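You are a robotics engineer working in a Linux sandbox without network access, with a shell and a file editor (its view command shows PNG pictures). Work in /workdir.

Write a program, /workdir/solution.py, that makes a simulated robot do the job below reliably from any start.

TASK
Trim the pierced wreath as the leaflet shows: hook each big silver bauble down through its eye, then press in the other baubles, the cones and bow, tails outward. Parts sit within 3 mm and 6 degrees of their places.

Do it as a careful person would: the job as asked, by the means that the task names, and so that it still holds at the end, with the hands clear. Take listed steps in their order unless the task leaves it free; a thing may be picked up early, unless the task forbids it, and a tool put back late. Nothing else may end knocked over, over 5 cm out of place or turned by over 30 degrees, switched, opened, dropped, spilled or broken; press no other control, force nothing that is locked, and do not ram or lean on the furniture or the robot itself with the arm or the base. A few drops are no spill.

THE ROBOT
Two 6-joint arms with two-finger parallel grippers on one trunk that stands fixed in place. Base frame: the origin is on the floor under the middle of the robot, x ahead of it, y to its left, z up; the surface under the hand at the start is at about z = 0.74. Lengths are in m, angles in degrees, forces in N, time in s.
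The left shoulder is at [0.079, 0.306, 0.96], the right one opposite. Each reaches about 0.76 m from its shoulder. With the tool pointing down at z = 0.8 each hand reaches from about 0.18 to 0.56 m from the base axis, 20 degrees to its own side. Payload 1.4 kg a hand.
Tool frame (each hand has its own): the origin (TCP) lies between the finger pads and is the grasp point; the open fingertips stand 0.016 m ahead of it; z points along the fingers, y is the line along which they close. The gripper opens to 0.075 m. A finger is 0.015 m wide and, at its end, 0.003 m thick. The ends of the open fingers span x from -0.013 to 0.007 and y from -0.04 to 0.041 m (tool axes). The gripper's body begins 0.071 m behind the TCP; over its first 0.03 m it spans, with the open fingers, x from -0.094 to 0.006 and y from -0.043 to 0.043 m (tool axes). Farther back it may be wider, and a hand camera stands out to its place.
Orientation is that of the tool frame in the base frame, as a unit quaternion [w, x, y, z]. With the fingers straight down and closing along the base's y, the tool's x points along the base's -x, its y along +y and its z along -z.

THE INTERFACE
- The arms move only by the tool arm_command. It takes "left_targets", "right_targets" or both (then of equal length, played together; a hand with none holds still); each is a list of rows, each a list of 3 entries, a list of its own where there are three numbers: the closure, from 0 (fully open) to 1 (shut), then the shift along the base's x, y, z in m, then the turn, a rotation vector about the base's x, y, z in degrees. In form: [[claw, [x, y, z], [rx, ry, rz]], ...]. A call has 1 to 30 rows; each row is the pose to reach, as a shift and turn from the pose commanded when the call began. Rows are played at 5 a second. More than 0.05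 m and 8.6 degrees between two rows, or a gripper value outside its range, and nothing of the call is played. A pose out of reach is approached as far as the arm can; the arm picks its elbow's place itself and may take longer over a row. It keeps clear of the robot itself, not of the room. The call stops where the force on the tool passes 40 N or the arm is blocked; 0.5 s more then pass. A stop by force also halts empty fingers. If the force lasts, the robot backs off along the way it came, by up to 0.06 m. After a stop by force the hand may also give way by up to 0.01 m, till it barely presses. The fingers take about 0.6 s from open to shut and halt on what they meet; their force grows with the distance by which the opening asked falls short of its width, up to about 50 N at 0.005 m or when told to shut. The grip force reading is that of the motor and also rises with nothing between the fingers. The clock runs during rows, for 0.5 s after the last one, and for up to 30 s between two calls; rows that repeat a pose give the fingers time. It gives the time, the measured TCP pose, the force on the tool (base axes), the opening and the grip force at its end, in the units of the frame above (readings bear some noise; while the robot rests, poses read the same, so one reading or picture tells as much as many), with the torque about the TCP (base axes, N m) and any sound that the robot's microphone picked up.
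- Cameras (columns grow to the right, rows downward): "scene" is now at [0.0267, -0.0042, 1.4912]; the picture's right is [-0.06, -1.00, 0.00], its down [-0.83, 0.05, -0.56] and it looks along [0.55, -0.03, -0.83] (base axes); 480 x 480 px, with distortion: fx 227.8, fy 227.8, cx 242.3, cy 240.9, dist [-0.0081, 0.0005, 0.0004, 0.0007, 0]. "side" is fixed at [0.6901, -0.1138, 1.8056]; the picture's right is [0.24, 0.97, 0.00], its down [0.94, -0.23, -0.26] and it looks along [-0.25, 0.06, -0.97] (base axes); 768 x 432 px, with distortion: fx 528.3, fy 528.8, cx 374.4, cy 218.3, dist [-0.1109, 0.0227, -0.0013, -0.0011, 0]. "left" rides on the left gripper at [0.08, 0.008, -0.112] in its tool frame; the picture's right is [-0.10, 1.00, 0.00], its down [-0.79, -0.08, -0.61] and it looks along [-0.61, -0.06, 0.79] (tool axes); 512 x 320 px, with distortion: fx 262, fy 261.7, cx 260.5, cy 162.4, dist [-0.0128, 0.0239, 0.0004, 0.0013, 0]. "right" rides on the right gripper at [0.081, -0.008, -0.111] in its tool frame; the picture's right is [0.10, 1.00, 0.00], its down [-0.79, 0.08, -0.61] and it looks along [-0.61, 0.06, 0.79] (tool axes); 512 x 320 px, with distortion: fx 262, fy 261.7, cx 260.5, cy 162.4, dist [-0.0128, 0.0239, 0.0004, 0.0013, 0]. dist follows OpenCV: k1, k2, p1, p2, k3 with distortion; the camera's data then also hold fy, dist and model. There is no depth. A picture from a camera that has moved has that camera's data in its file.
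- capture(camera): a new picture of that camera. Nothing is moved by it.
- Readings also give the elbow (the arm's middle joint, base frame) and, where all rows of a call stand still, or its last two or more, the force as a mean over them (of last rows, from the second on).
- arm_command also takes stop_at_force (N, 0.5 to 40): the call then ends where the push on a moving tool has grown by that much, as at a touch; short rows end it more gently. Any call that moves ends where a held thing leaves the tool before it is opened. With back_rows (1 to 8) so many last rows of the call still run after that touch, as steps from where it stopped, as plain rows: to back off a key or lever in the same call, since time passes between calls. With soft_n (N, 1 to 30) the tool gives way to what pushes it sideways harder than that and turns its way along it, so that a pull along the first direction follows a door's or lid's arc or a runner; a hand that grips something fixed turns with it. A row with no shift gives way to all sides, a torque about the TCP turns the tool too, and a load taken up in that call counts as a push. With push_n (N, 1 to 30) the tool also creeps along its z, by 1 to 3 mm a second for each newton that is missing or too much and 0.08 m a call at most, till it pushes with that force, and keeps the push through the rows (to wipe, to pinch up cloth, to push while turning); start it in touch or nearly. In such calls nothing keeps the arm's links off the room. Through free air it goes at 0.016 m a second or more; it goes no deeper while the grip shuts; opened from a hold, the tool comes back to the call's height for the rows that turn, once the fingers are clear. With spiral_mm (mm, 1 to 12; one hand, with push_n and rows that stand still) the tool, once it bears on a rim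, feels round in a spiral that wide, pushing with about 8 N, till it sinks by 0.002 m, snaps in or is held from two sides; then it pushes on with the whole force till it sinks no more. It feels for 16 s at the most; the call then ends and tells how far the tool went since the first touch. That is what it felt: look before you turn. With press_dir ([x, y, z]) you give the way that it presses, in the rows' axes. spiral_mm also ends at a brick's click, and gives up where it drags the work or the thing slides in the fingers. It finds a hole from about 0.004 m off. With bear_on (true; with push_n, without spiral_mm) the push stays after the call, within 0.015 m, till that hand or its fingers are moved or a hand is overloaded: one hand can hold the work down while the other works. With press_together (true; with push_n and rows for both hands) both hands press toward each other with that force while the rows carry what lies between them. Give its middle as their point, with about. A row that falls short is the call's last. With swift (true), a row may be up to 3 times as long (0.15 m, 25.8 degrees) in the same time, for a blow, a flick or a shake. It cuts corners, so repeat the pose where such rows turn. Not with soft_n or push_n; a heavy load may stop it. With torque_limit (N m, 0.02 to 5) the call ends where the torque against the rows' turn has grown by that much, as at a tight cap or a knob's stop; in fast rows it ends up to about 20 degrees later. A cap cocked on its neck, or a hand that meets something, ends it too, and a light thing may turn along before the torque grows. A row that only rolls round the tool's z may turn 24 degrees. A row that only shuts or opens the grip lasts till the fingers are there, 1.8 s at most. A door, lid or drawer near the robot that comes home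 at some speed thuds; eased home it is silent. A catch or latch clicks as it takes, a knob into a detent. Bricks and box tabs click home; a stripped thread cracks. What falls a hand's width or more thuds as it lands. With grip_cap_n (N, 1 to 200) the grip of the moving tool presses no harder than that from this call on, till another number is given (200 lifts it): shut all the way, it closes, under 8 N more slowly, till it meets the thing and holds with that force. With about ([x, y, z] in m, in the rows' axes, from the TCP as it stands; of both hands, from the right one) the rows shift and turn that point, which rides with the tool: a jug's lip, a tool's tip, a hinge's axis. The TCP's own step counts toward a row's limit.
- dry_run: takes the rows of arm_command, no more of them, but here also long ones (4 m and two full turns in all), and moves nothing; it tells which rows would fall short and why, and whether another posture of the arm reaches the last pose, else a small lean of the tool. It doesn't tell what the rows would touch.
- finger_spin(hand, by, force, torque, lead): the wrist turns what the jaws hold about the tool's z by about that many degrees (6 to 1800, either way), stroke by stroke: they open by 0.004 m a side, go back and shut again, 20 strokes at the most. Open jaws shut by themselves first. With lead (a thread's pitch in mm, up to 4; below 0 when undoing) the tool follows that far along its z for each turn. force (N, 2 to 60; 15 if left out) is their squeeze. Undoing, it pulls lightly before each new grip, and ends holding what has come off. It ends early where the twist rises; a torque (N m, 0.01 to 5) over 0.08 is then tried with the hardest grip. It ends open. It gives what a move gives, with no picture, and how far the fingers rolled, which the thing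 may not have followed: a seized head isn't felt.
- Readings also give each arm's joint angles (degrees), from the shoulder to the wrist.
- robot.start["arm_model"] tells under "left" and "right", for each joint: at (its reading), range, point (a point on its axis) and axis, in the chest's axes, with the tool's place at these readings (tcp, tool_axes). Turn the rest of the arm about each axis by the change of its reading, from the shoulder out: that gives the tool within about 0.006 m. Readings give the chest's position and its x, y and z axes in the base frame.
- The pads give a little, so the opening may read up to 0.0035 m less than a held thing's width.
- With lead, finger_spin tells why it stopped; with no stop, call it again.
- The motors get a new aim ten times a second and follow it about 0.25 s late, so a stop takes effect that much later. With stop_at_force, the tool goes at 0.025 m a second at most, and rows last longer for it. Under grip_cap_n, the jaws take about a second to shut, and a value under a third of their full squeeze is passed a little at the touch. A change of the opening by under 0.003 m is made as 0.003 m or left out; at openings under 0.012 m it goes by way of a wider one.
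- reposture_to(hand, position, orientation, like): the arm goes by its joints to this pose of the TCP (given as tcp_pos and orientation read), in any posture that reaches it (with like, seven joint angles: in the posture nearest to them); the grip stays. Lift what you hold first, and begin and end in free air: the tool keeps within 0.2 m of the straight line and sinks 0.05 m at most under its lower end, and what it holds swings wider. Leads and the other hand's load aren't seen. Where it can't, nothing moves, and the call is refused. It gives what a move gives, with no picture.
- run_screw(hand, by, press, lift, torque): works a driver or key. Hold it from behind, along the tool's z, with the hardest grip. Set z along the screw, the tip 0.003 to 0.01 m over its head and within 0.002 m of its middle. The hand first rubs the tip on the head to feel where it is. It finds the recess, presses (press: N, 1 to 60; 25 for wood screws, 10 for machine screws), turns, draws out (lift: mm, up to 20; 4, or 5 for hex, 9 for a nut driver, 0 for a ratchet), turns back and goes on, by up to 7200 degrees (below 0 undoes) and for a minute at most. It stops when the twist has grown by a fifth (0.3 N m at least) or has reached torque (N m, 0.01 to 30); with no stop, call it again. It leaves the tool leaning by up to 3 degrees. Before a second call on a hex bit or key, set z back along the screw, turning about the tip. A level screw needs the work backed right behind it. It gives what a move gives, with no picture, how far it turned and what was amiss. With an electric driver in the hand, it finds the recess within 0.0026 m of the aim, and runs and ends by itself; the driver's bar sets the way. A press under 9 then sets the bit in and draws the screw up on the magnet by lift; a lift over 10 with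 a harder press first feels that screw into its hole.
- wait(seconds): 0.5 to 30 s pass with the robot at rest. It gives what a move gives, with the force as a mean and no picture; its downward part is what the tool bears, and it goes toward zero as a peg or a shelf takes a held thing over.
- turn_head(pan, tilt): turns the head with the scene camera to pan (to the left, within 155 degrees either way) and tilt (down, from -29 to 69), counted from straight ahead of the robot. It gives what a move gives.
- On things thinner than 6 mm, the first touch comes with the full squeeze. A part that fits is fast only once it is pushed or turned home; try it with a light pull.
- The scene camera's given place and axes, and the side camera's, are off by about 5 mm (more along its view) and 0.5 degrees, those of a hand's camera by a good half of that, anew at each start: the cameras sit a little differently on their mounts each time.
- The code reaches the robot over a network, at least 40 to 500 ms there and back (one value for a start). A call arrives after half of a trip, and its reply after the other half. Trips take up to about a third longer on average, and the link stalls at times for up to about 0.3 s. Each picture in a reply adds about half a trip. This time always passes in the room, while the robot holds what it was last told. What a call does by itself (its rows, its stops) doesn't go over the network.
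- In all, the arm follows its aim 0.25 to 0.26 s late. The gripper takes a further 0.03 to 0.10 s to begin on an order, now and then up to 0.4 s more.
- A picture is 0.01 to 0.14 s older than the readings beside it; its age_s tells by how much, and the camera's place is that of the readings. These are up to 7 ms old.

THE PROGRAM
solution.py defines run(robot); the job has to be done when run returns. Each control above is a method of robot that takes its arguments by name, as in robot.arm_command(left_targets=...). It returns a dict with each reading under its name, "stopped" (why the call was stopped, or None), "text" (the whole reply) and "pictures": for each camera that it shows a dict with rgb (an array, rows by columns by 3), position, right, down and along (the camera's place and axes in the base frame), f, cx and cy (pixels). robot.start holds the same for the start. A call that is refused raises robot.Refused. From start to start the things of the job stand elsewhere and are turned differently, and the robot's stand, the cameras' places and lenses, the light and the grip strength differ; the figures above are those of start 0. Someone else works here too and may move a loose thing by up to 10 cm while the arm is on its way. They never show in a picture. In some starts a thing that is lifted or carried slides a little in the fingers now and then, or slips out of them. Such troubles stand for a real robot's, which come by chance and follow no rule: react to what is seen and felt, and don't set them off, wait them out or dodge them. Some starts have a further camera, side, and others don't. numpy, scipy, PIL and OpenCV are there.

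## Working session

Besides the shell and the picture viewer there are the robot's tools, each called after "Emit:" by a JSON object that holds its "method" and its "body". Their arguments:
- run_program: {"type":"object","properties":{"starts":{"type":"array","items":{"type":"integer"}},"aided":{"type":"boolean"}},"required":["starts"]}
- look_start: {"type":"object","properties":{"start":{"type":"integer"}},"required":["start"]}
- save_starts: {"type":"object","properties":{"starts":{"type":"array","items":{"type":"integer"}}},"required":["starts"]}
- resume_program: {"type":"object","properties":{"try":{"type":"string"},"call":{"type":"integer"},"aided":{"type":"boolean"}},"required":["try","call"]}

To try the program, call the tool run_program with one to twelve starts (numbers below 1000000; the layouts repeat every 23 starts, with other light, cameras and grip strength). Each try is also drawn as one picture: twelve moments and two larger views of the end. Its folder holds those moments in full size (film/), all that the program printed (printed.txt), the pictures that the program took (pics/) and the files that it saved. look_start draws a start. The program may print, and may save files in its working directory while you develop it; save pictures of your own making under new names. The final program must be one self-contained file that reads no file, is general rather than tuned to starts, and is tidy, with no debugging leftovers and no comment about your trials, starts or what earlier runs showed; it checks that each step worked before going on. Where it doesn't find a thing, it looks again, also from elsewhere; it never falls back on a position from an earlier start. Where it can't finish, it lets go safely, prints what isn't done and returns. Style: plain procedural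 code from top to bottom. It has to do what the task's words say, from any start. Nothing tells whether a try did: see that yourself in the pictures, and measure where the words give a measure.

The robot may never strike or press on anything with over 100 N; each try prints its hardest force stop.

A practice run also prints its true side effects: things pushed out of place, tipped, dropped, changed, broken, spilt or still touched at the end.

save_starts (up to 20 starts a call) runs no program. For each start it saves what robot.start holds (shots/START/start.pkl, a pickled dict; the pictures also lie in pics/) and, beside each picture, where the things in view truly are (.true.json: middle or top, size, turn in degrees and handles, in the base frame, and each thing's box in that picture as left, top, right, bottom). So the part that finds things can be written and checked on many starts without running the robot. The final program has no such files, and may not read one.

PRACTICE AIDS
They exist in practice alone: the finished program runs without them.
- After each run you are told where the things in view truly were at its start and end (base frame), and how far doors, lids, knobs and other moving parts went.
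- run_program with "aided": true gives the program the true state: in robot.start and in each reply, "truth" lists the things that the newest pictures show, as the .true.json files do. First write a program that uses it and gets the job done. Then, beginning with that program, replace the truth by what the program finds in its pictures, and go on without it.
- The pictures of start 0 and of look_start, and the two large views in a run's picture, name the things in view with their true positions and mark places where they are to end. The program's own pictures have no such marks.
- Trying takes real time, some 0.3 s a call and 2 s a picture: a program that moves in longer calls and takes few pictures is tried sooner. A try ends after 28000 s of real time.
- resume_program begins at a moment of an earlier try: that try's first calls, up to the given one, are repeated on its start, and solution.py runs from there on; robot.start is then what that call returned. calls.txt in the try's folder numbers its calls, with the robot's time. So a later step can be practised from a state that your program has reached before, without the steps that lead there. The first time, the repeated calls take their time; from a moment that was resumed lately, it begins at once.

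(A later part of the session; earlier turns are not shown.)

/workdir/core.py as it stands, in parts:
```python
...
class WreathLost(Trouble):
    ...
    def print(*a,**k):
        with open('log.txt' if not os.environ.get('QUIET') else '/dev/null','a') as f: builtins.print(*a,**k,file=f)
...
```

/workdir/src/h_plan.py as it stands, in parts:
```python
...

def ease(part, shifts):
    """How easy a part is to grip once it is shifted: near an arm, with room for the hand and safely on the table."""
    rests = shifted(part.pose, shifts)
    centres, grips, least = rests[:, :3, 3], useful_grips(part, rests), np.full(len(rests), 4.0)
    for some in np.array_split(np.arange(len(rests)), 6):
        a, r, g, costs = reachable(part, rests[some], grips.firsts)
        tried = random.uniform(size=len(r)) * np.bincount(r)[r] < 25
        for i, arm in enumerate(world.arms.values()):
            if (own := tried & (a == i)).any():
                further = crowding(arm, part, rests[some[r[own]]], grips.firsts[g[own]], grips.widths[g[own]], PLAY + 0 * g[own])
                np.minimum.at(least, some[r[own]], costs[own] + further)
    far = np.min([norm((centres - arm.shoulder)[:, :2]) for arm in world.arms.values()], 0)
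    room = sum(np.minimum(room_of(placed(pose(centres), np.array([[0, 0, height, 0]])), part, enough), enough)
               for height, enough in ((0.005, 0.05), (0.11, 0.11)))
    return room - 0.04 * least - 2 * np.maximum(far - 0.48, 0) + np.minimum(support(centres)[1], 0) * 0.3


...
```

```bash
cd /workdir && wc -l src/*.py && cat t61.py && python3 - <<'E'
import re
s=open('src/h_plan.py').read()
i=s.index('def ease'); print(s[i:])
E
```

```text
   509 src/a_base.py
   449 src/b_wreath.py
    75 src/c_room.py
   100 src/d_shapes.py
   284 src/e_fit.py
   190 src/f_find.py
   122 src/g_hands.py
   462 src/h_plan.py
   474 src/i_carry.py
   220 src/j_job.py
  2885 total
import os,time; import dv; from dv import *
def topmap(parts=(),name='v/a.png',box=((.1,.72),(-.55,.55)),k=900):
    (x0,x1),(y0,y1)=box; im=np.full((int((x1-x0)*k),int((y1-y0)*k),3),235,np.uint8)
    px=lambda p:(int((y1-p[1])*k),int((x1-p[0])*k))
    for n,(T,h) in [('trunk',TRUNK),*world.boxes.items()]:
        c=carry(T,np.array(list(itertools.product((-1,1),repeat=3)))*h); cv2.polylines(im,[cv2.convexHull(np.array([px(p) for p in c]))],True,(90,90,90),1)
    for r in (.0735,.1535): cv2.circle(im,px(world.wreath[:3,3]),int(r*k),(0,150,0),1)
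    for p in world.parts:
        for s in placed(p.pose,p.shape.spheres): cv2.circle(im,px(s),max(1,int(s[3]*k)),(0,0,255) if any(p is q for q in parts) else (200,100,0),1)
    for a in world.arms.values(): cv2.circle(im,px(a.shoulder),5,(0,0,0),-1)
    if name: cv2.imwrite(name,im)
    return im
if __name__=='__main__':
    rec.restore(C,'runs/043_start4/ck_429.pkl'); p=world.current; print(p.pose[:3,3],p.pose[:3,2])
    topmap([p])
    for k in range(5):
        t0=time.time(); s=plan_stroke(p); print('%.1fs'%(time.time()-t0))
        if not s: break
        p.pose=shifted(p.pose,s.shift)
        if plan(p,goals(5)): break
def ease(part, shifts):
    """How easy a part is to grip once it is shifted: near an arm, with room for the hand and safely on the table."""
    rests = shifted(part.pose, shifts)
    centres, grips, least = rests[:, :3, 3], useful_grips(part, rests), np.full(len(rests), 4.0)
    for some in np.array_split(np.arange(len(rests)), 6):
        a, r, g, costs = reachable(part, rests[some], grips.firsts)
        tried = random.uniform(size=len(r)) * np.bincount(r)[r] < 25
        for i, arm in enumerate(world.arms.values()):
            if (own := tried & (a == i)).any():
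                further = crowding(arm, part, rests[some[r[own]]], grips.firsts[g[own]], grips.widths[g[own]], PLAY + 0 * g[own])
                np.minimum.at(least, some[r[own]], costs[own] + further)
    far = np.min([norm((centres - arm.shoulder)[:, :2]) for arm in world.arms.values()], 0)
    room = sum(np.minimum(room_of(placed(pose(centres), np.array([[0, 0, height, 0]])), part, enough), enough)
               for height, enough in ((0.005, 0.05), (0.11, 0.11)))
    return room - 0.04 * least - 2 * np.maximum(far - 0.48, 0) + np.minimum(support(centres)[1], 0) * 0.3


def plan_stroke(part):
    """A stroke of the fingertips that pushes or draws a lying part to where it is easier to grip, or None."""
    own, count = placed(part.pose, part.shape.spheres), 60000
    centre = carry(part.pose, np.array([[0, 0, -3 * MM * (part.kind == "hook")]]))[0]
    shifts = polar(np.array([[0.02], [0.035], [0.055], [0.08]]), np.arange(36) * 10 * DEG).reshape(-1, 3)
    passing = shifted(part.pose, np.linspace(0, shifts, 9))
    room = room_of(placed(passing.reshape(-1, 4, 4), part.shape.spheres), part, 0.01).reshape(9, -1)
    eases = ease(part, np.vstack([np.zeros(3), shifts]))
    gains = (eases[1:] - eases[0]) * (room.min(0) > np.minimum(room[0], 0.003) - MM)
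    if gains.max() < 0.004:
        return None
    s = random.choice(np.flatnonzero(gains > 0.25 * gains.max()), count)
    ways, gap = unit(shifts[s]), 0.013 * (part.kind in ("red", "gold"))
    T = downward(count, 68 * DEG)
    tips = hand_spheres(gap)[hand_spheres(0)[:, 2] > -0.025]
    ground, top = (own[:, 2] - own[:, 3]).min(), (own[:, 2] + own[:, 3]).max()
    heights = ground + (top - ground) * random.uniform(0.1, 0.7, count) * (part.kind != "hook")
    facing = np.abs((T[:, :3, 1] * ways).sum(1))
    squarely = 1 - facing if gap else facing
    lowest = carry(T, tips[tips[:, 2] == TIP, :3])
    aside = random.uniform(-7, 7, count) * random.integers(2, size=count) * MM
    T[:, :3, 3] = np.c_[centre[:2] - lowest[..., :2].mean(1), heights - lowest[..., 2].min(1)] + np.cross(ways, UP) * aside[:, None]
    best = (-np.inf, None)
    for arm in world.arms.values():
        k = np.flatnonzero(np.isfinite(strain(joints_for(arm, shifted(T, -0.012 * ways)))))
        k = k[hand_room(placed(T[k], HAND_CORNERS), part, HAND_CORNERS[:, 2] > -0.04, k < 0) > 0]
        k = k[np.argsort(random.uniform(0, 1, len(k)) - squarely[k])[:700]]
        if not len(k):
            continue
        offsets = (own[:, :3] - carry(T[k], tips[:, :3])[:, :, None]).reshape(len(k), -1, 3)
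        radii, along = (tips[:, 3:] + own[:, 3] + MM).ravel(), (offsets * ways[k, None]).sum(-1)
        chord = np.sqrt(np.maximum(radii ** 2 - (offsets ** 2).sum(-1) + along ** 2, 0))
        meets = np.where(chord > 0, along - chord, 1)
        square = ((chord / radii) * (meets < meets.min(1, keepdims=True) + 2 * MM)).max(1)
        starts = shifted(T[k], ways[k] * (meets.min(1, keepdims=True) - 3 * MM))
        costs = np.zeros(len(k))
        for share in (0, 0.33, 0.67, 1):
            rests = shifted(part.pose, shifts[s[k]] * share)
            costs = np.maximum(costs, crowding(arm, part, rests, inverse(part.pose) @ starts, np.full(len(k), gap), 0 * k))
        merits = np.where(square > 0.45, 3 * gains[s[k]] / gains.max() + 2 * square + 3 * squarely[k] - costs
                          - 12 * norm(shifts[s[k]]) - 150 * np.abs(aside[k]), -np.inf)
        i = merits.argmax()
        print("  strokes", arm.name, len(k), (square > 0.45).sum(), np.isfinite(costs).sum(), np.isfinite(merits).sum())  #D
        if merits[i] > best[0]:
            best = merits[i], Record(arm=arm, grip=inverse(part.pose) @ starts[i], width=gap, shift=shifts[s[k[i]]])
            print("  stroke", arm.name, "merit %.2f square %.2f cost %.2f tilt %.0f" % (merits[i], square[i], costs[i], np.arccos(-starts[i, 2, 2]) / DEG), shifts[s[k[i]]] * 1e3, (starts[i, :3, 3] + TIP * starts[i, :3, 2] - centre) * 1e3, np.isfinite(merits).sum())  #D
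    return best[1]
```

```bash
cd /workdir && python3 - <<'E'
s=open('src/h_plan.py').read()
i=s.index('def ease'); print(s[:i])
E
```

```text
# ---------------------------------------------------------------- planning grips

TIP, TIP_HALF = 16 * MM, 7.2 * MM
PLAY, RELEASE = 4.5 * MM, 2 * MM
APPROACH, STANDOFF = 0.045, 0.06
# How high each part's origin lies over the wreath's top when it is home, and how it lies on the table.
SEATS = {"silver": [0, 0, 22.2], "hook": [9, 0, 15.3], "red": [0, 0, 20.3], "gold": [0, 0, 20.3], "cone": [0, 0, 15.5],
         "bow": [8, 0, 10]}
LYING = {"silver": [], "hook": [turn(0, 90 * DEG), turn(0, -90 * DEG)], "red": [turn(1, 58 * DEG)],
         "gold": [turn(1, 58 * DEG)], "cone": [turn(1, 90 * DEG)], "bow": [turn(1, 26 * DEG)]}
ROUND = ("red", "gold", "cone")
# A hook holds whichever way it is turned; the way that the leaflet shows is preferred by so much.
HOOK_HEADING, HOOK_PREFERENCE = 120 * DEG, 1.0
WORK_LIMITS = LIMITS + np.array([[2, 2, 7, 3, 3, 3], [-2, -2, -2, -3, -3, -3]]) * DEG
# Heights over its seat at which a part may be let go, to be pressed home afterwards, and what that costs.
LIFTS = {"hook": [(9 * MM, 2.5)], "cone": [(9 * MM, 1)]}
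# Where the fingertips press on each part, and how far apart, in mm.
POKES = {"hook": ([-1, 0, 6.15], 0), "cone": ([0, 0, 22.5], 9), "red": ([0, 0, 18.7], 16), "gold": ([0, 0, 19.3], 16),
         "bow": ([-8, 0, 7], 0)}


def seat(kind, angle, spin):
    """The pose of a part that is home in the place at an angle of the wreath, turned by spin."""
    return world.wreath @ pose(polar(HOLE_CIRCLE, angle * DEG)) @ turn(2, spin) @ pose(np.array(SEATS[kind]) * MM)


def goals(place):
    """The poses in which a part may end in its place, first the one that the leaflet shows."""
    kind, angle = PLACES[place]
    if kind == "silver":
        return seat(kind, angle, heading(polar(1, PLACES[place + 3][1] * DEG) - polar(1, angle * DEG)))[None]
    return seat(kind, angle, angle * DEG)[None] if kind == "bow" else seat(kind, angle, HOOK_HEADING + np.arange(24) * 15 * DEG)


def nearest_goal(part, place):
    """The pose at home that is nearest to a part's."""
    if len(goals(place)) == 1:
        return goals(place)[0]
    R = world.wreath[:3, :3].T @ part.pose[:3, :3]
    return seat(part.kind, PLACES[place][1], np.arctan2(R[1, 0] - R[0, 1], R[0, 0] + R[1, 1]))


def pinches(frames, width, depth, up=None, cost=0.0):
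    """Grips that close along the y axes of frames, with the fingertips reaching by depth past their origins."""
    count = len(frames)
    G = frames @ turn(1, any_angles(count)) @ turn(2, np.pi * random.integers(2, size=count))
    rise = np.tile(-UP, (count, 1)) if up is None else np.array(up) @ G[:, :3, :3]
    rise = rise * -np.sign(rise[:, 2:])
    along = -TIP_HALF * np.clip(rise[:, 0] / 0.42, -1, 1)
    height = random.uniform(*depth, count) * MM - along * rise[:, 0] - TIP_HALF * np.abs(rise[:, 0])
    height -= (width / 2 + PLAY + 3 * MM) * np.abs(rise[:, 1])
    G = G @ pose(-(np.c_[along, np.zeros(count), np.full(count, TIP)] + rise * height[:, None]))
    return G, np.full(count, width), np.full(count, cost)


def at(count, centre, spins, other=None):
    """Upright frames at a point of a part, or between two, in mm, turned by angles from a range in degrees."""
    centres = random.uniform(centre, centre if other is None else other, (count, 3))
    return pose(centres * MM) @ turn(2, random.uniform(*spins, count) * DEG)


def sample_grips(shape):
    """Many tool poses in a part's frame at which it can be pinched, their widths and costs."""
    any_way, along, across, flat, count = (-180, 180), (0, 0), (90, 90), [0, 1, 0], 10000
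    if shape.radius:
        sets = [pinches(pose(np.zeros(3), Rotation.random(5 * count, random).as_matrix()), 2 * shape.radius, (6, 11))]
    elif shape.kind == "cone":
        sets = [pinches(at(4 * count, [0, 0, 0], any_way), 0.0265, (6, 10)),
                pinches(at(count, [0, 0, -25], any_way), 0.0042, (3, 4), cost=0.5)]
    elif shape.kind == "hook":
        sets = [pinches(at(count, [0, 0, -14.5], across, [0, 0, -12]), 0.0194, (3.6, 3.6), flat),
                pinches(at(count, [-1, 0, 1], along, [2, 0, 1]), 0.0079, (1.5, 4))]
    else:
        sets = [pinches(at(count, [-8, 0, 0], across), 0.0195, (2, 4), UP)]
    return (np.concatenate(column) for column in zip(*sets))


def useful_grips(part, ends):
    """Grips at which the fingers meet only what they are to hold, many of which suit where the part is or belongs.
    The bow may first be pinched askew; it then squares itself to the fingers."""
    poses, widths, costs = sample_grips(part.shape)
    askew = random.uniform(-15, 15, len(poses)) * (part.kind == "bow") * random.integers(2, size=len(poses))
    firsts = poses @ pose(TIP * UP) @ turn(0, askew * DEG) @ pose(-TIP * UP + np.abs(askew[:, None]) * UP * -0.07 * MM)
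    chosen = [random.permutation(len(poses))[:2000]]
    for rest, G in ((part.pose, firsts), (ends[0], poses), (ends[len(ends) // 2], poses)):
        chosen.append(random.permutation(reachable(part, rest[None], G)[2])[:400])
    g = np.unique(np.concatenate(chosen))
    for G, gap, room in ((poses, 0, -1.5 * MM), (firsts, 2 * PLAY, 0)):
        hand = placed(G[g], hand_spheres(widths[g] + gap))
        distance = distance_to_spheres(hand[..., :3].reshape(-1, 3), part.shape.spheres).reshape(len(g), -1)
        g = g[(distance - hand[..., 3]).min(1) > room]
    return Record(poses=poses[g], firsts=firsts[g], widths=widths[g], costs=costs[g] + np.abs(askew[g]) / 12,
                  rough=(part.kind == "hook") & (np.abs(poses[g, 1, 1]) < 0.9))


def support(points):
    """The height of the board or the table under each point, and how far the point is within that top's edge."""
    corners = np.array(list(itertools.product((-1, 1), (-1, 1), (0,))))
    things = [carry(world.boxes[name][0], corners * world.boxes[name][1]) for name in BOARDS]
    things += [part.pose[:3, 3] for part in world.parts if not part.holder]
    things.append(carry(world.wreath, polar(0.16, np.arange(12) * 30 * DEG)))
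    hull = cv2.convexHull(np.vstack(things)[:, :2].astype(np.float32))
    heights = np.full(len(points), TABLE)
    within = np.array([cv2.pointPolygonTest(hull, (float(x), float(y)), True) for x, y in points[:, :2]])
    for name in BOARDS:
        local = carry(inverse(world.boxes[name][0]), points)[:, :2]
        inside = (BOARDS[name][1] - np.abs(local)).min(1)
        hollow = norm(local[:, None] - DIMPLES).min(1) - BORES["silver"] if name == "left" else 1
        heights[inside > 0], within[inside > 0] = BOARD_TOP, np.minimum(inside, hollow)[inside > 0]
    return heights, within


def stations(part):
    """Poses in which a part can be set down to be taken anew: in a free place of the wreath, or lying."""
    kind, shape = part.kind, part.shape
    taken = np.array([other.pose[:3, 3] for other in world.parts if other is not part]).reshape(-1, 3)
    spins = np.arange(24) * 15 * DEG
    poses = [seat(kind, angle, spins + random.uniform()) for host, angle in PLACES if host == kind == "silver"
             and (norm(taken - carry(world.wreath, polar(HOLE_CIRCLE, angle * DEG)[None])) > 0.03).all()]
    if kind == "silver" and not part.holder:
        poses.append(pose(part.pose[:3, 3]) @ turn(2, spins))
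    lyings = LYING[kind]
    if kind in ("red", "gold") and part.pose[2, 2] < 0:
        lyings = lyings + [turn(1, np.arccos(part.pose[2, 2]) - 45 * DEG)]
    for lying in lyings:
        count = 4000
        T = turn(2, any_angles(count)) @ lying @ turn(2, any_angles(count) * (kind in ROUND))
        T[:, :2, 3] = world.wreath[:2, 3] + random.uniform([-0.25, -0.48], [0.2, 0.4], (count, 2))
        heights, within = support(T[:, :3, 3])
        ends = support(carry(T, shape.marks[:1])[:, 0])
        T[:, 2, 3] = heights - (carry(lying, shape.spheres[:, :3])[:, 2] - shape.spheres[:, 3]).min()
        T = T[(within > 0.004 + shape.core * (heights > TABLE)) & (ends[0] == heights) & (ends[1] > 0)]
        T = T[room_of(placed(shifted(T, 0.015 * UP), shape.spheres), part, 0.02) > 0.0145]
        far = np.max([norm((T[:, :3, 3] - arm.shoulder)[:, :2]) for arm in world.arms.values()], 0)
        poses.append(T[np.argsort(far * random.uniform(1, 1.8, len(T)))[:200 // len(lyings)]])
    return np.concatenate(poses + [np.zeros((0, 4, 4))])


def room_of(spheres, part, far):
    """How far each set of spheres keeps from everything but the table and the given part, up to about far."""
    distance = distance_to_room(spheres[..., :3].reshape(-1, 3), part_spheres(part), far + spheres[..., 3].max(initial=0))
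    return (distance.reshape(spheres.shape[:-1]) - spheres[..., 3]).min(-1)


def strain(q):
    """The cost of working at the joint angles q: endless at the joints' limits."""
    room = joint_room(q, WORK_LIMITS)
    return np.where(room > 0, np.maximum(1 - room / (12 * DEG), 0) ** 2, np.inf)


def link_room(arm, q, part):
    """How much room an arm has above its hand at the joint angles q, up to 2 cm."""
    links = link_spheres(arm, np.nan_to_num(q))
    return np.minimum(room_of(links, part, 0.02), (links[..., 2] - links[..., 3]).min(-1) - TABLE)


def hand_room(hand, part, fingers, low):
    """How much room sets of the hand's spheres have; fingertips that reach low down may touch what the part lies on."""
    tips, body = hand[:, fingers] + np.multiply.outer(low, [0, 0, 0.006, 0])[:, None], hand[:, ~fingers] + [0, 0, 0, 0.004]
    return np.min([np.minimum((spheres[..., 2] - spheres[..., 3]).min(1) - TABLE, room_of(spheres, part, 0.006))
                   for spheres in (tips, body)], 0)


def lies_low(part, rests):
    return (part.kind == "hook") & (np.abs(rests[..., 2, 1]) > 0.9)


def crowding(arm, part, rests, grips, widths, play):
    """The further cost of grips for what the hand comes near, there and on its way in and out."""
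    T, room, effort = rests @ grips, np.full(len(grips), 0.006), np.zeros(len(grips))
    for out, up in ((0, 0), (0.008, 0), (APPROACH, 0), (0.018, 0), (0.03, 0), (0, 0.02), (0, 0.045)):
        live = np.flatnonzero((room > 0.5 * MM) & np.isfinite(effort))
        if not len(live):
            break
        poses = shifted(T[live], up * way_up(T[live]) + out * way_out(T[live]))
        q = joints_for(arm, poses)
        effort[live] = np.maximum(effort[live], strain(q))
        if out in (0, APPROACH):
            room[live] = np.minimum(room[live], link_room(arm, q, part) - 0.008)
        hand = placed(poses, hand_spheres(widths[live] + 2 * play[live] * (not up)))
        room[live] = np.minimum(room[live], hand_room(hand, part, hand_spheres(0)[:, 2] > -0.04, lies_low(part, rests[live])))
        if out:
            own = placed(inverse(rests[live]), hand)
            distance = distance_to_spheres(own[..., :3].reshape(-1, 3), part.shape.spheres).reshape(len(live), -1)
            room[live] *= (distance - own[..., 3]).min(1) > -0.5 * MM
    return np.where(room > 0.5 * MM, 2 * (1 - room / 0.006) ** 2 + effort, np.inf)


HAND_CORNERS = np.vstack([BODY_POINTS[[0, 4, 25, 29, -2, -1]], np.array([[-96, 20, -51, 3], [-96, -20, -51, 3],
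                                                                         [-30, 0, -10, 0]]) * MM])


def reachable(part, rests, grips):
    """The arms, rests and grips that go together by a quick check, and the cost of each such set."""
    corners = placed(grips, HAND_CORNERS)
    heights = np.einsum("ri,gci->rgc", rests[:, 2, :3], corners[..., :3]) + rests[:, 2, 3, None, None] - corners[..., 3]
    steep = rests[:, 2, :3] @ grips[:, :3, 2].T < -np.where(lies_low(part, rests), 0.8, 0.4)[:, None]
    r, g = np.nonzero((heights.min(2) > TABLE) & steep)
    tools, slant_cost = rests[r] @ grips[g], np.where(lies_low(part, rests[r]), 6, 0.6)
    costs = np.array([strain(backward(arm, tools) - arm.errors[:6]) for arm in world.arms.values()])
    some = np.flatnonzero(np.isfinite(costs).any(0))
    room = hand_room(placed(tools[some], HAND_CORNERS), part, HAND_CORNERS[:, 2] > -0.04, lies_low(part, rests[r[some]]))
    costs[:, some[room < 0.5 * MM]] = np.inf
    a, e = np.nonzero(np.isfinite(costs))
    return a, r[e], g[e], costs[a, e] + 1 + slant_cost[e] * (1 + tools[e, 2, 2]) + random.uniform(0, 0.05, len(e))


def meetings(arm):
    """Tool poses low over the middle of the table, at which an arm can offer a part to the other."""
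    T = pose(random.uniform([0.26, -0.2, 0.84], [0.52, 0.2, 0.98], (30000, 3))) @ downward(30000, 85 * DEG)
    return T[strain(backward(arm, T)) < 0.5]


def distance_to_fingers(points, gap):
    """How far points in the tool frame are from the fingers at an opening."""
    x, y, z = np.moveaxis(points, -1, 0)
    y, front, thickness = np.abs(y) - gap / 2, np.interp(z, FINGER_Z, FINGER_FRONT), np.interp(z, FINGER_Z, FINGER_THICKNESS)
    outside = [np.maximum(0.7 * (front - x), x - FINGER_BACK), np.maximum(-y, y - thickness), z - TIP]
    return norm(np.maximum(np.stack(outside, -1), 0))


def room_between(relative, given, taken):
    """How much room two hands leave each other on a part. The taking one is at the poses relative to the giving one,
    and the two hold the part by the given and taken widths."""
    bodies = placed(relative, BODY_POINTS)
    distance = distance_to_spheres(bodies[..., :3].reshape(-1, 3), BODY_POINTS).reshape(len(bodies), -1)
    rooms = [(distance - bodies[..., 3]).min(1) - 0.015]
    for gaps in ((given, taken), (given, taken + 2 * PLAY), (given + 2 * RELEASE, taken)):
        for T, (own, other) in ((relative, gaps), (inverse(relative), gaps[::-1])):
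            hand = placed(T, hand_spheres(other))
            rooms.append((distance_to_fingers(hand[..., :3], own[:, None]) - 1.5 * hand[..., 3]).min(1))
    return np.min(rooms, 0)


# A part's way is sought in a graph. Its nodes are each arm's grips and then the poses in which the part may rest:
# first where it is, then where it may end. On an edge it is taken, put down or passed from hand to hand.
EDGE = np.dtype([("tail", int), ("head", int), ("cost", float), ("lift", float), ("checked", bool)])


def add_edges(graph, tails, heads, costs, lift=0.0):
    edges = np.zeros(len(costs), EDGE)
    edges["tail"], edges["head"], edges["cost"], edges["lift"] = tails, heads, costs, lift
    graph.edges = np.concatenate([graph.edges, edges])


def add_rests(graph, which, taking, putting, lift=0.0, toll=0.0):
    """Add the edges on which the part is taken from some of its rests, or put there."""
    grips = graph.grips.poses if putting else graph.grips.firsts
    for some in np.array_split(which, len(which) // 25 + 1):
        a, r, g, costs = reachable(graph.part, shifted(graph.rests[some], lift * UP), grips)
        hands, rests = a * graph.size + g, 2 * graph.size + some[r]
        if taking:
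            add_edges(graph, rests, hands, costs + graph.grips.costs[g])
        if putting:
            tolls = toll + 3 * graph.grips.rough[g] + HOOK_PREFERENCE * (graph.part.kind == "hook") * (rests != graph.goals[0])
            add_edges(graph, hands, rests, costs + tolls * np.isin(rests, graph.goals), lift)


def add_passes(graph):
    """Add edges on which the part is passed on, from grips that are easy to come by to grips that lead on well."""
    edges, size, graph.meetings = graph.edges, graph.size, [meetings(arm)[:300] for arm in world.arms.values()]
    hands, outer = np.minimum(edges["tail"], edges["head"]), is_outer(graph)
    for group in itertools.product((hands < size, hands >= size), (edges["tail"] == hands, edges["head"] == hands)):
        check_edges(graph, random.permutation(np.flatnonzero(outer & group[0] & group[1] & ~edges["checked"]))[:250])
    behind, ahead = (cost[:2 * size].reshape(2, size) for cost in costs_to_ends(graph, edges[edges["checked"] | ~outer]))
    for a in (0, 1):
        orders = [np.argsort(cost)[:np.isfinite(cost).sum()] for cost in (behind[a], ahead[1 - a])]
        given, taken = (np.r_[order[:50], random.permutation(order[50:])[:40]] for order in orders)
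        cosines = np.einsum("aik,bik->kab", graph.grips.poses[given, :3, :3], graph.grips.poses[taken, :3, :3])
        i, j = np.nonzero((np.abs(cosines[1]) < 0.6) & (np.abs(cosines[2]) < 0.55))
        add_edges(graph, a * size + given[i], (1 - a) * size + taken[j], 1.2 + 3 * graph.grips.rough[taken[j]] + cosines[2, i, j] ** 2)


def is_outer(graph):
    """Which edges take the part from where it is or put it where it may end."""
    rests = np.maximum(graph.edges["tail"], graph.edges["head"]) - 2 * graph.size
    return (rests >= 0) & (rests <= len(graph.goals))


def check_edges(graph, which):
    """Add to the costs of edges for what the hands come near."""
    edges, grips, size = graph.edges[which], graph.grips, graph.size
    hands, rests = np.minimum(edges["tail"], edges["head"]), np.maximum(edges["tail"], edges["head"]) - 2 * size
    taking, g = edges["head"] == hands, hands % size
    for a, arm in enumerate(world.arms.values()):
        if (own := (rests >= 0) & (hands // size == a)).any():
            poses = np.where(taking[own, None, None], grips.firsts[g[own]], grips.poses[g[own]])
            edges["cost"][own] += crowding(arm, graph.part, shifted(graph.rests[rests[own]], edges["lift"][own, None] * UP),
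                                           poses, grips.widths[g[own]], np.where(taking[own], PLAY, RELEASE))
        if (own := (rests < 0) & (edges["tail"] // size == a)).any():
            given, taken = edges["tail"][own] % size, edges["head"][own] % size
            relative = inverse(grips.poses[given]) @ grips.poses[taken]
            room = room_between(relative, grips.widths[given], grips.widths[taken])
            reached = (strain(backward(other_arm(arm), graph.meetings[a] @ relative[:, None])) < 0.5).mean(1)
            costs = 3 * np.maximum(1 - room / 0.008, 0) ** 2 + np.maximum(1 - reached / 0.06, 0)
            edges["cost"][own] += np.where((room > 3 * MM) & (reached > 0.015), costs, np.inf)
    edges["checked"] = True
    graph.edges[which] = edges


def costs_to_ends(graph, edges):
    """The cost of the cheapest way from the start to each node, and from each node to a goal, in eight steps at most."""
    behind, ahead = np.full((2, 2 * graph.size + len(graph.rests)), np.inf)
    behind[graph.start], ahead[graph.goals] = 0, 0
    tails, heads, costs = (np.ascontiguousarray(edges[key]) for key in ("tail", "head", "cost"))
    for _ in range(8):
        np.minimum.at(behind, heads, behind[tails] + costs)
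        np.minimum.at(ahead, tails, ahead[heads] + costs)
    return behind, ahead


def cheapest(graph):
    """The edges of the cheapest way through the graph. Only those of the most promising ways are checked for room."""
    edges = graph.edges
    for _ in range(100):
        behind, ahead = costs_to_ends(graph, edges)
        through = behind[edges["tail"]] + edges["cost"] + ahead[edges["head"]]
        best = through < ahead[graph.start] + 1e-6
        if edges["checked"][best].all():
            return edges[best][np.unique(behind[edges["tail"][best]], return_index=True)[1]]
        urgency = np.where(edges["checked"], np.inf, through - 0.7 * is_outer(graph) - 100 * best)
        batch = np.argsort(urgency)[:120]
        check_edges(graph, batch[np.isfinite(urgency[batch])])
    return edges[:0]


def plan(part, ends):
    """The cheapest way to bring a part to one of the poses ends: the grip in which it is carried first,
    and the rest or the other hand's grip to which that leads. None if there is no way."""
    arms, grips = list(world.arms.values()), useful_grips(part, ends)
    rests, size = np.concatenate([part.pose[None], ends, stations(part)]), len(grips.poses)
    graph = Record(part=part, grips=grips, rests=rests, size=size, start=2 * size, edges=np.zeros(0, EDGE),
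                   goals=2 * size + 1 + np.arange(len(ends)))
    if part.holder:
        grips.poses[0] = grips.firsts[0] = inverse(part.in_hand)
        grips.widths[0], grips.rough[0] = part.width, part.kind == "hook" and part.width > 0.01
        graph.start = size * (part.holder is arms[1])
    else:
        add_rests(graph, np.array([0]), True, False)
    for lift, toll in [(0, 0), *LIFTS.get(part.kind, ())]:
        add_rests(graph, 1 + np.arange(len(ends)), False, True, lift, toll)
    way = cheapest(graph)
    for enough, by_stations in ((3.6, False), (5.4, True)):
        if not len(way) or way["cost"].sum() > enough - bool(part.holder):
            if by_stations:
                add_rests(graph, np.arange(1 + len(ends), len(rests)), True, True)
            add_passes(graph)
            way = cheapest(graph)
    print("  plan cost %.2f" % way["cost"].sum(), "edges", len(graph.edges), "legs", [(("LR"[e["head"] // size], round(grips.widths[e["head"] % size] * 1e3)) if e["head"] < 2 * size else ("put", round(e["lift"] * 1e3))) + ((round(np.arccos(-(rests[max(e["head"], e["tail"]) - 2 * size] @ grips.poses[min(e["head"], e["tail"]) % size])[2, 2]) / DEG),) if max(e["head"], e["tail"]) >= 2 * size else ("pass",)) + (round(float(e["cost"]), 1),) for e in way])  #D
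    if not len(way):
        print("  no plan", "at start", np.isfinite(graph.edges["cost"][graph.edges["tail"] == graph.start]).sum(), "at goal", np.isfinite(graph.edges["cost"][np.isin(graph.edges["head"], graph.goals)]).sum())  #D
        return None

    def grip_at(node):
        return Record(arm=arms[node // size], grip=grips.firsts[node % size], squared=grips.poses[node % size],
                      width=grips.widths[node % size])

    edge = way[0 if part.holder else 1]
    leg = grip_at(edge["tail"])
    leg.taker = grip_at(edge["head"]) if edge["head"] < 2 * size else None
    leg.rest, leg.lift, leg.home = rests[max(edge["head"] - 2 * size, 0)], edge["lift"], edge["head"] in graph.goals
    return leg


def plan_meeting(part, taker):
    """Joint angles at which a held part can be taken over by the other hand."""
    giver, T = part.holder, meetings(part.holder)
    arms = [giver, giver, taker.arm, taker.arm]
    tools = [tool @ pose(-out * UP) for tool in (T, T @ part.in_hand @ taker.grip) for out in (0, STANDOFF)]
    q = np.array([joints_for(arm, tool) for arm, tool in zip(arms, tools)])
    costs = strain(q).sum(0) + 4 * T[:, 2, 3] + 0.1 * np.nan_to_num(joint_distance(giver.q, q[0]))
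    some = np.argsort(costs)[:min(np.isfinite(costs).sum(), 800)]
    bodies = [arm_spheres(arm, angles[some], 0.04) for arm, angles in zip(arms, q)]
    spheres = np.concatenate(bodies, 1)
    apart = np.min([(norm(one[:, :, None, :3] - other[:, None, :len(LINK_POINTS), :3]) - one[:, :, None, 3]
                     - other[:, None, :len(LINK_POINTS), 3]).min((1, 2)) for one, other in (bodies[::2], bodies[2::-2])], 0)
    room = np.min([room_of(spheres, part, 0.03), (spheres[..., 2] - spheres[..., 3]).min(1) - TABLE, apart - 0.015], 0)
    if room.max(initial=0) < 0.018:
        raise Trouble(f"there is no room to pass the {part.kind} part on")
    return q[0, some[np.argmin(costs[some] + 300 * np.maximum(0.03 - room, 0))]]


def plan_poke(part, rest):
    """The best way to press on the top of a part with the fingertips, down to a rest."""
    top, gap = POKES[part.kind]
    pokes, widths, _ = pinches(at(3000, top, (-180, 180)), gap * MM, (0, 0), UP)
    arms, (a, _, g, costs) = list(world.arms.values()), reachable(part, rest[None], pokes)
    costs += 3 * (1 + pokes[g, 2, 2])
    for i, arm in enumerate(arms):
        own = a == i
        costs[own] += crowding(arm, part, rest[None][0 * g[own]], pokes[g[own]], widths[g[own]], 0 * g[own])
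    if not np.isfinite(costs).any():
        raise Trouble(f"there is no room to press on the {part.kind} part")
    return Record(arm=arms[a[costs.argmin()]], grip=pokes[g[costs.argmin()]], width=gap * MM)
```

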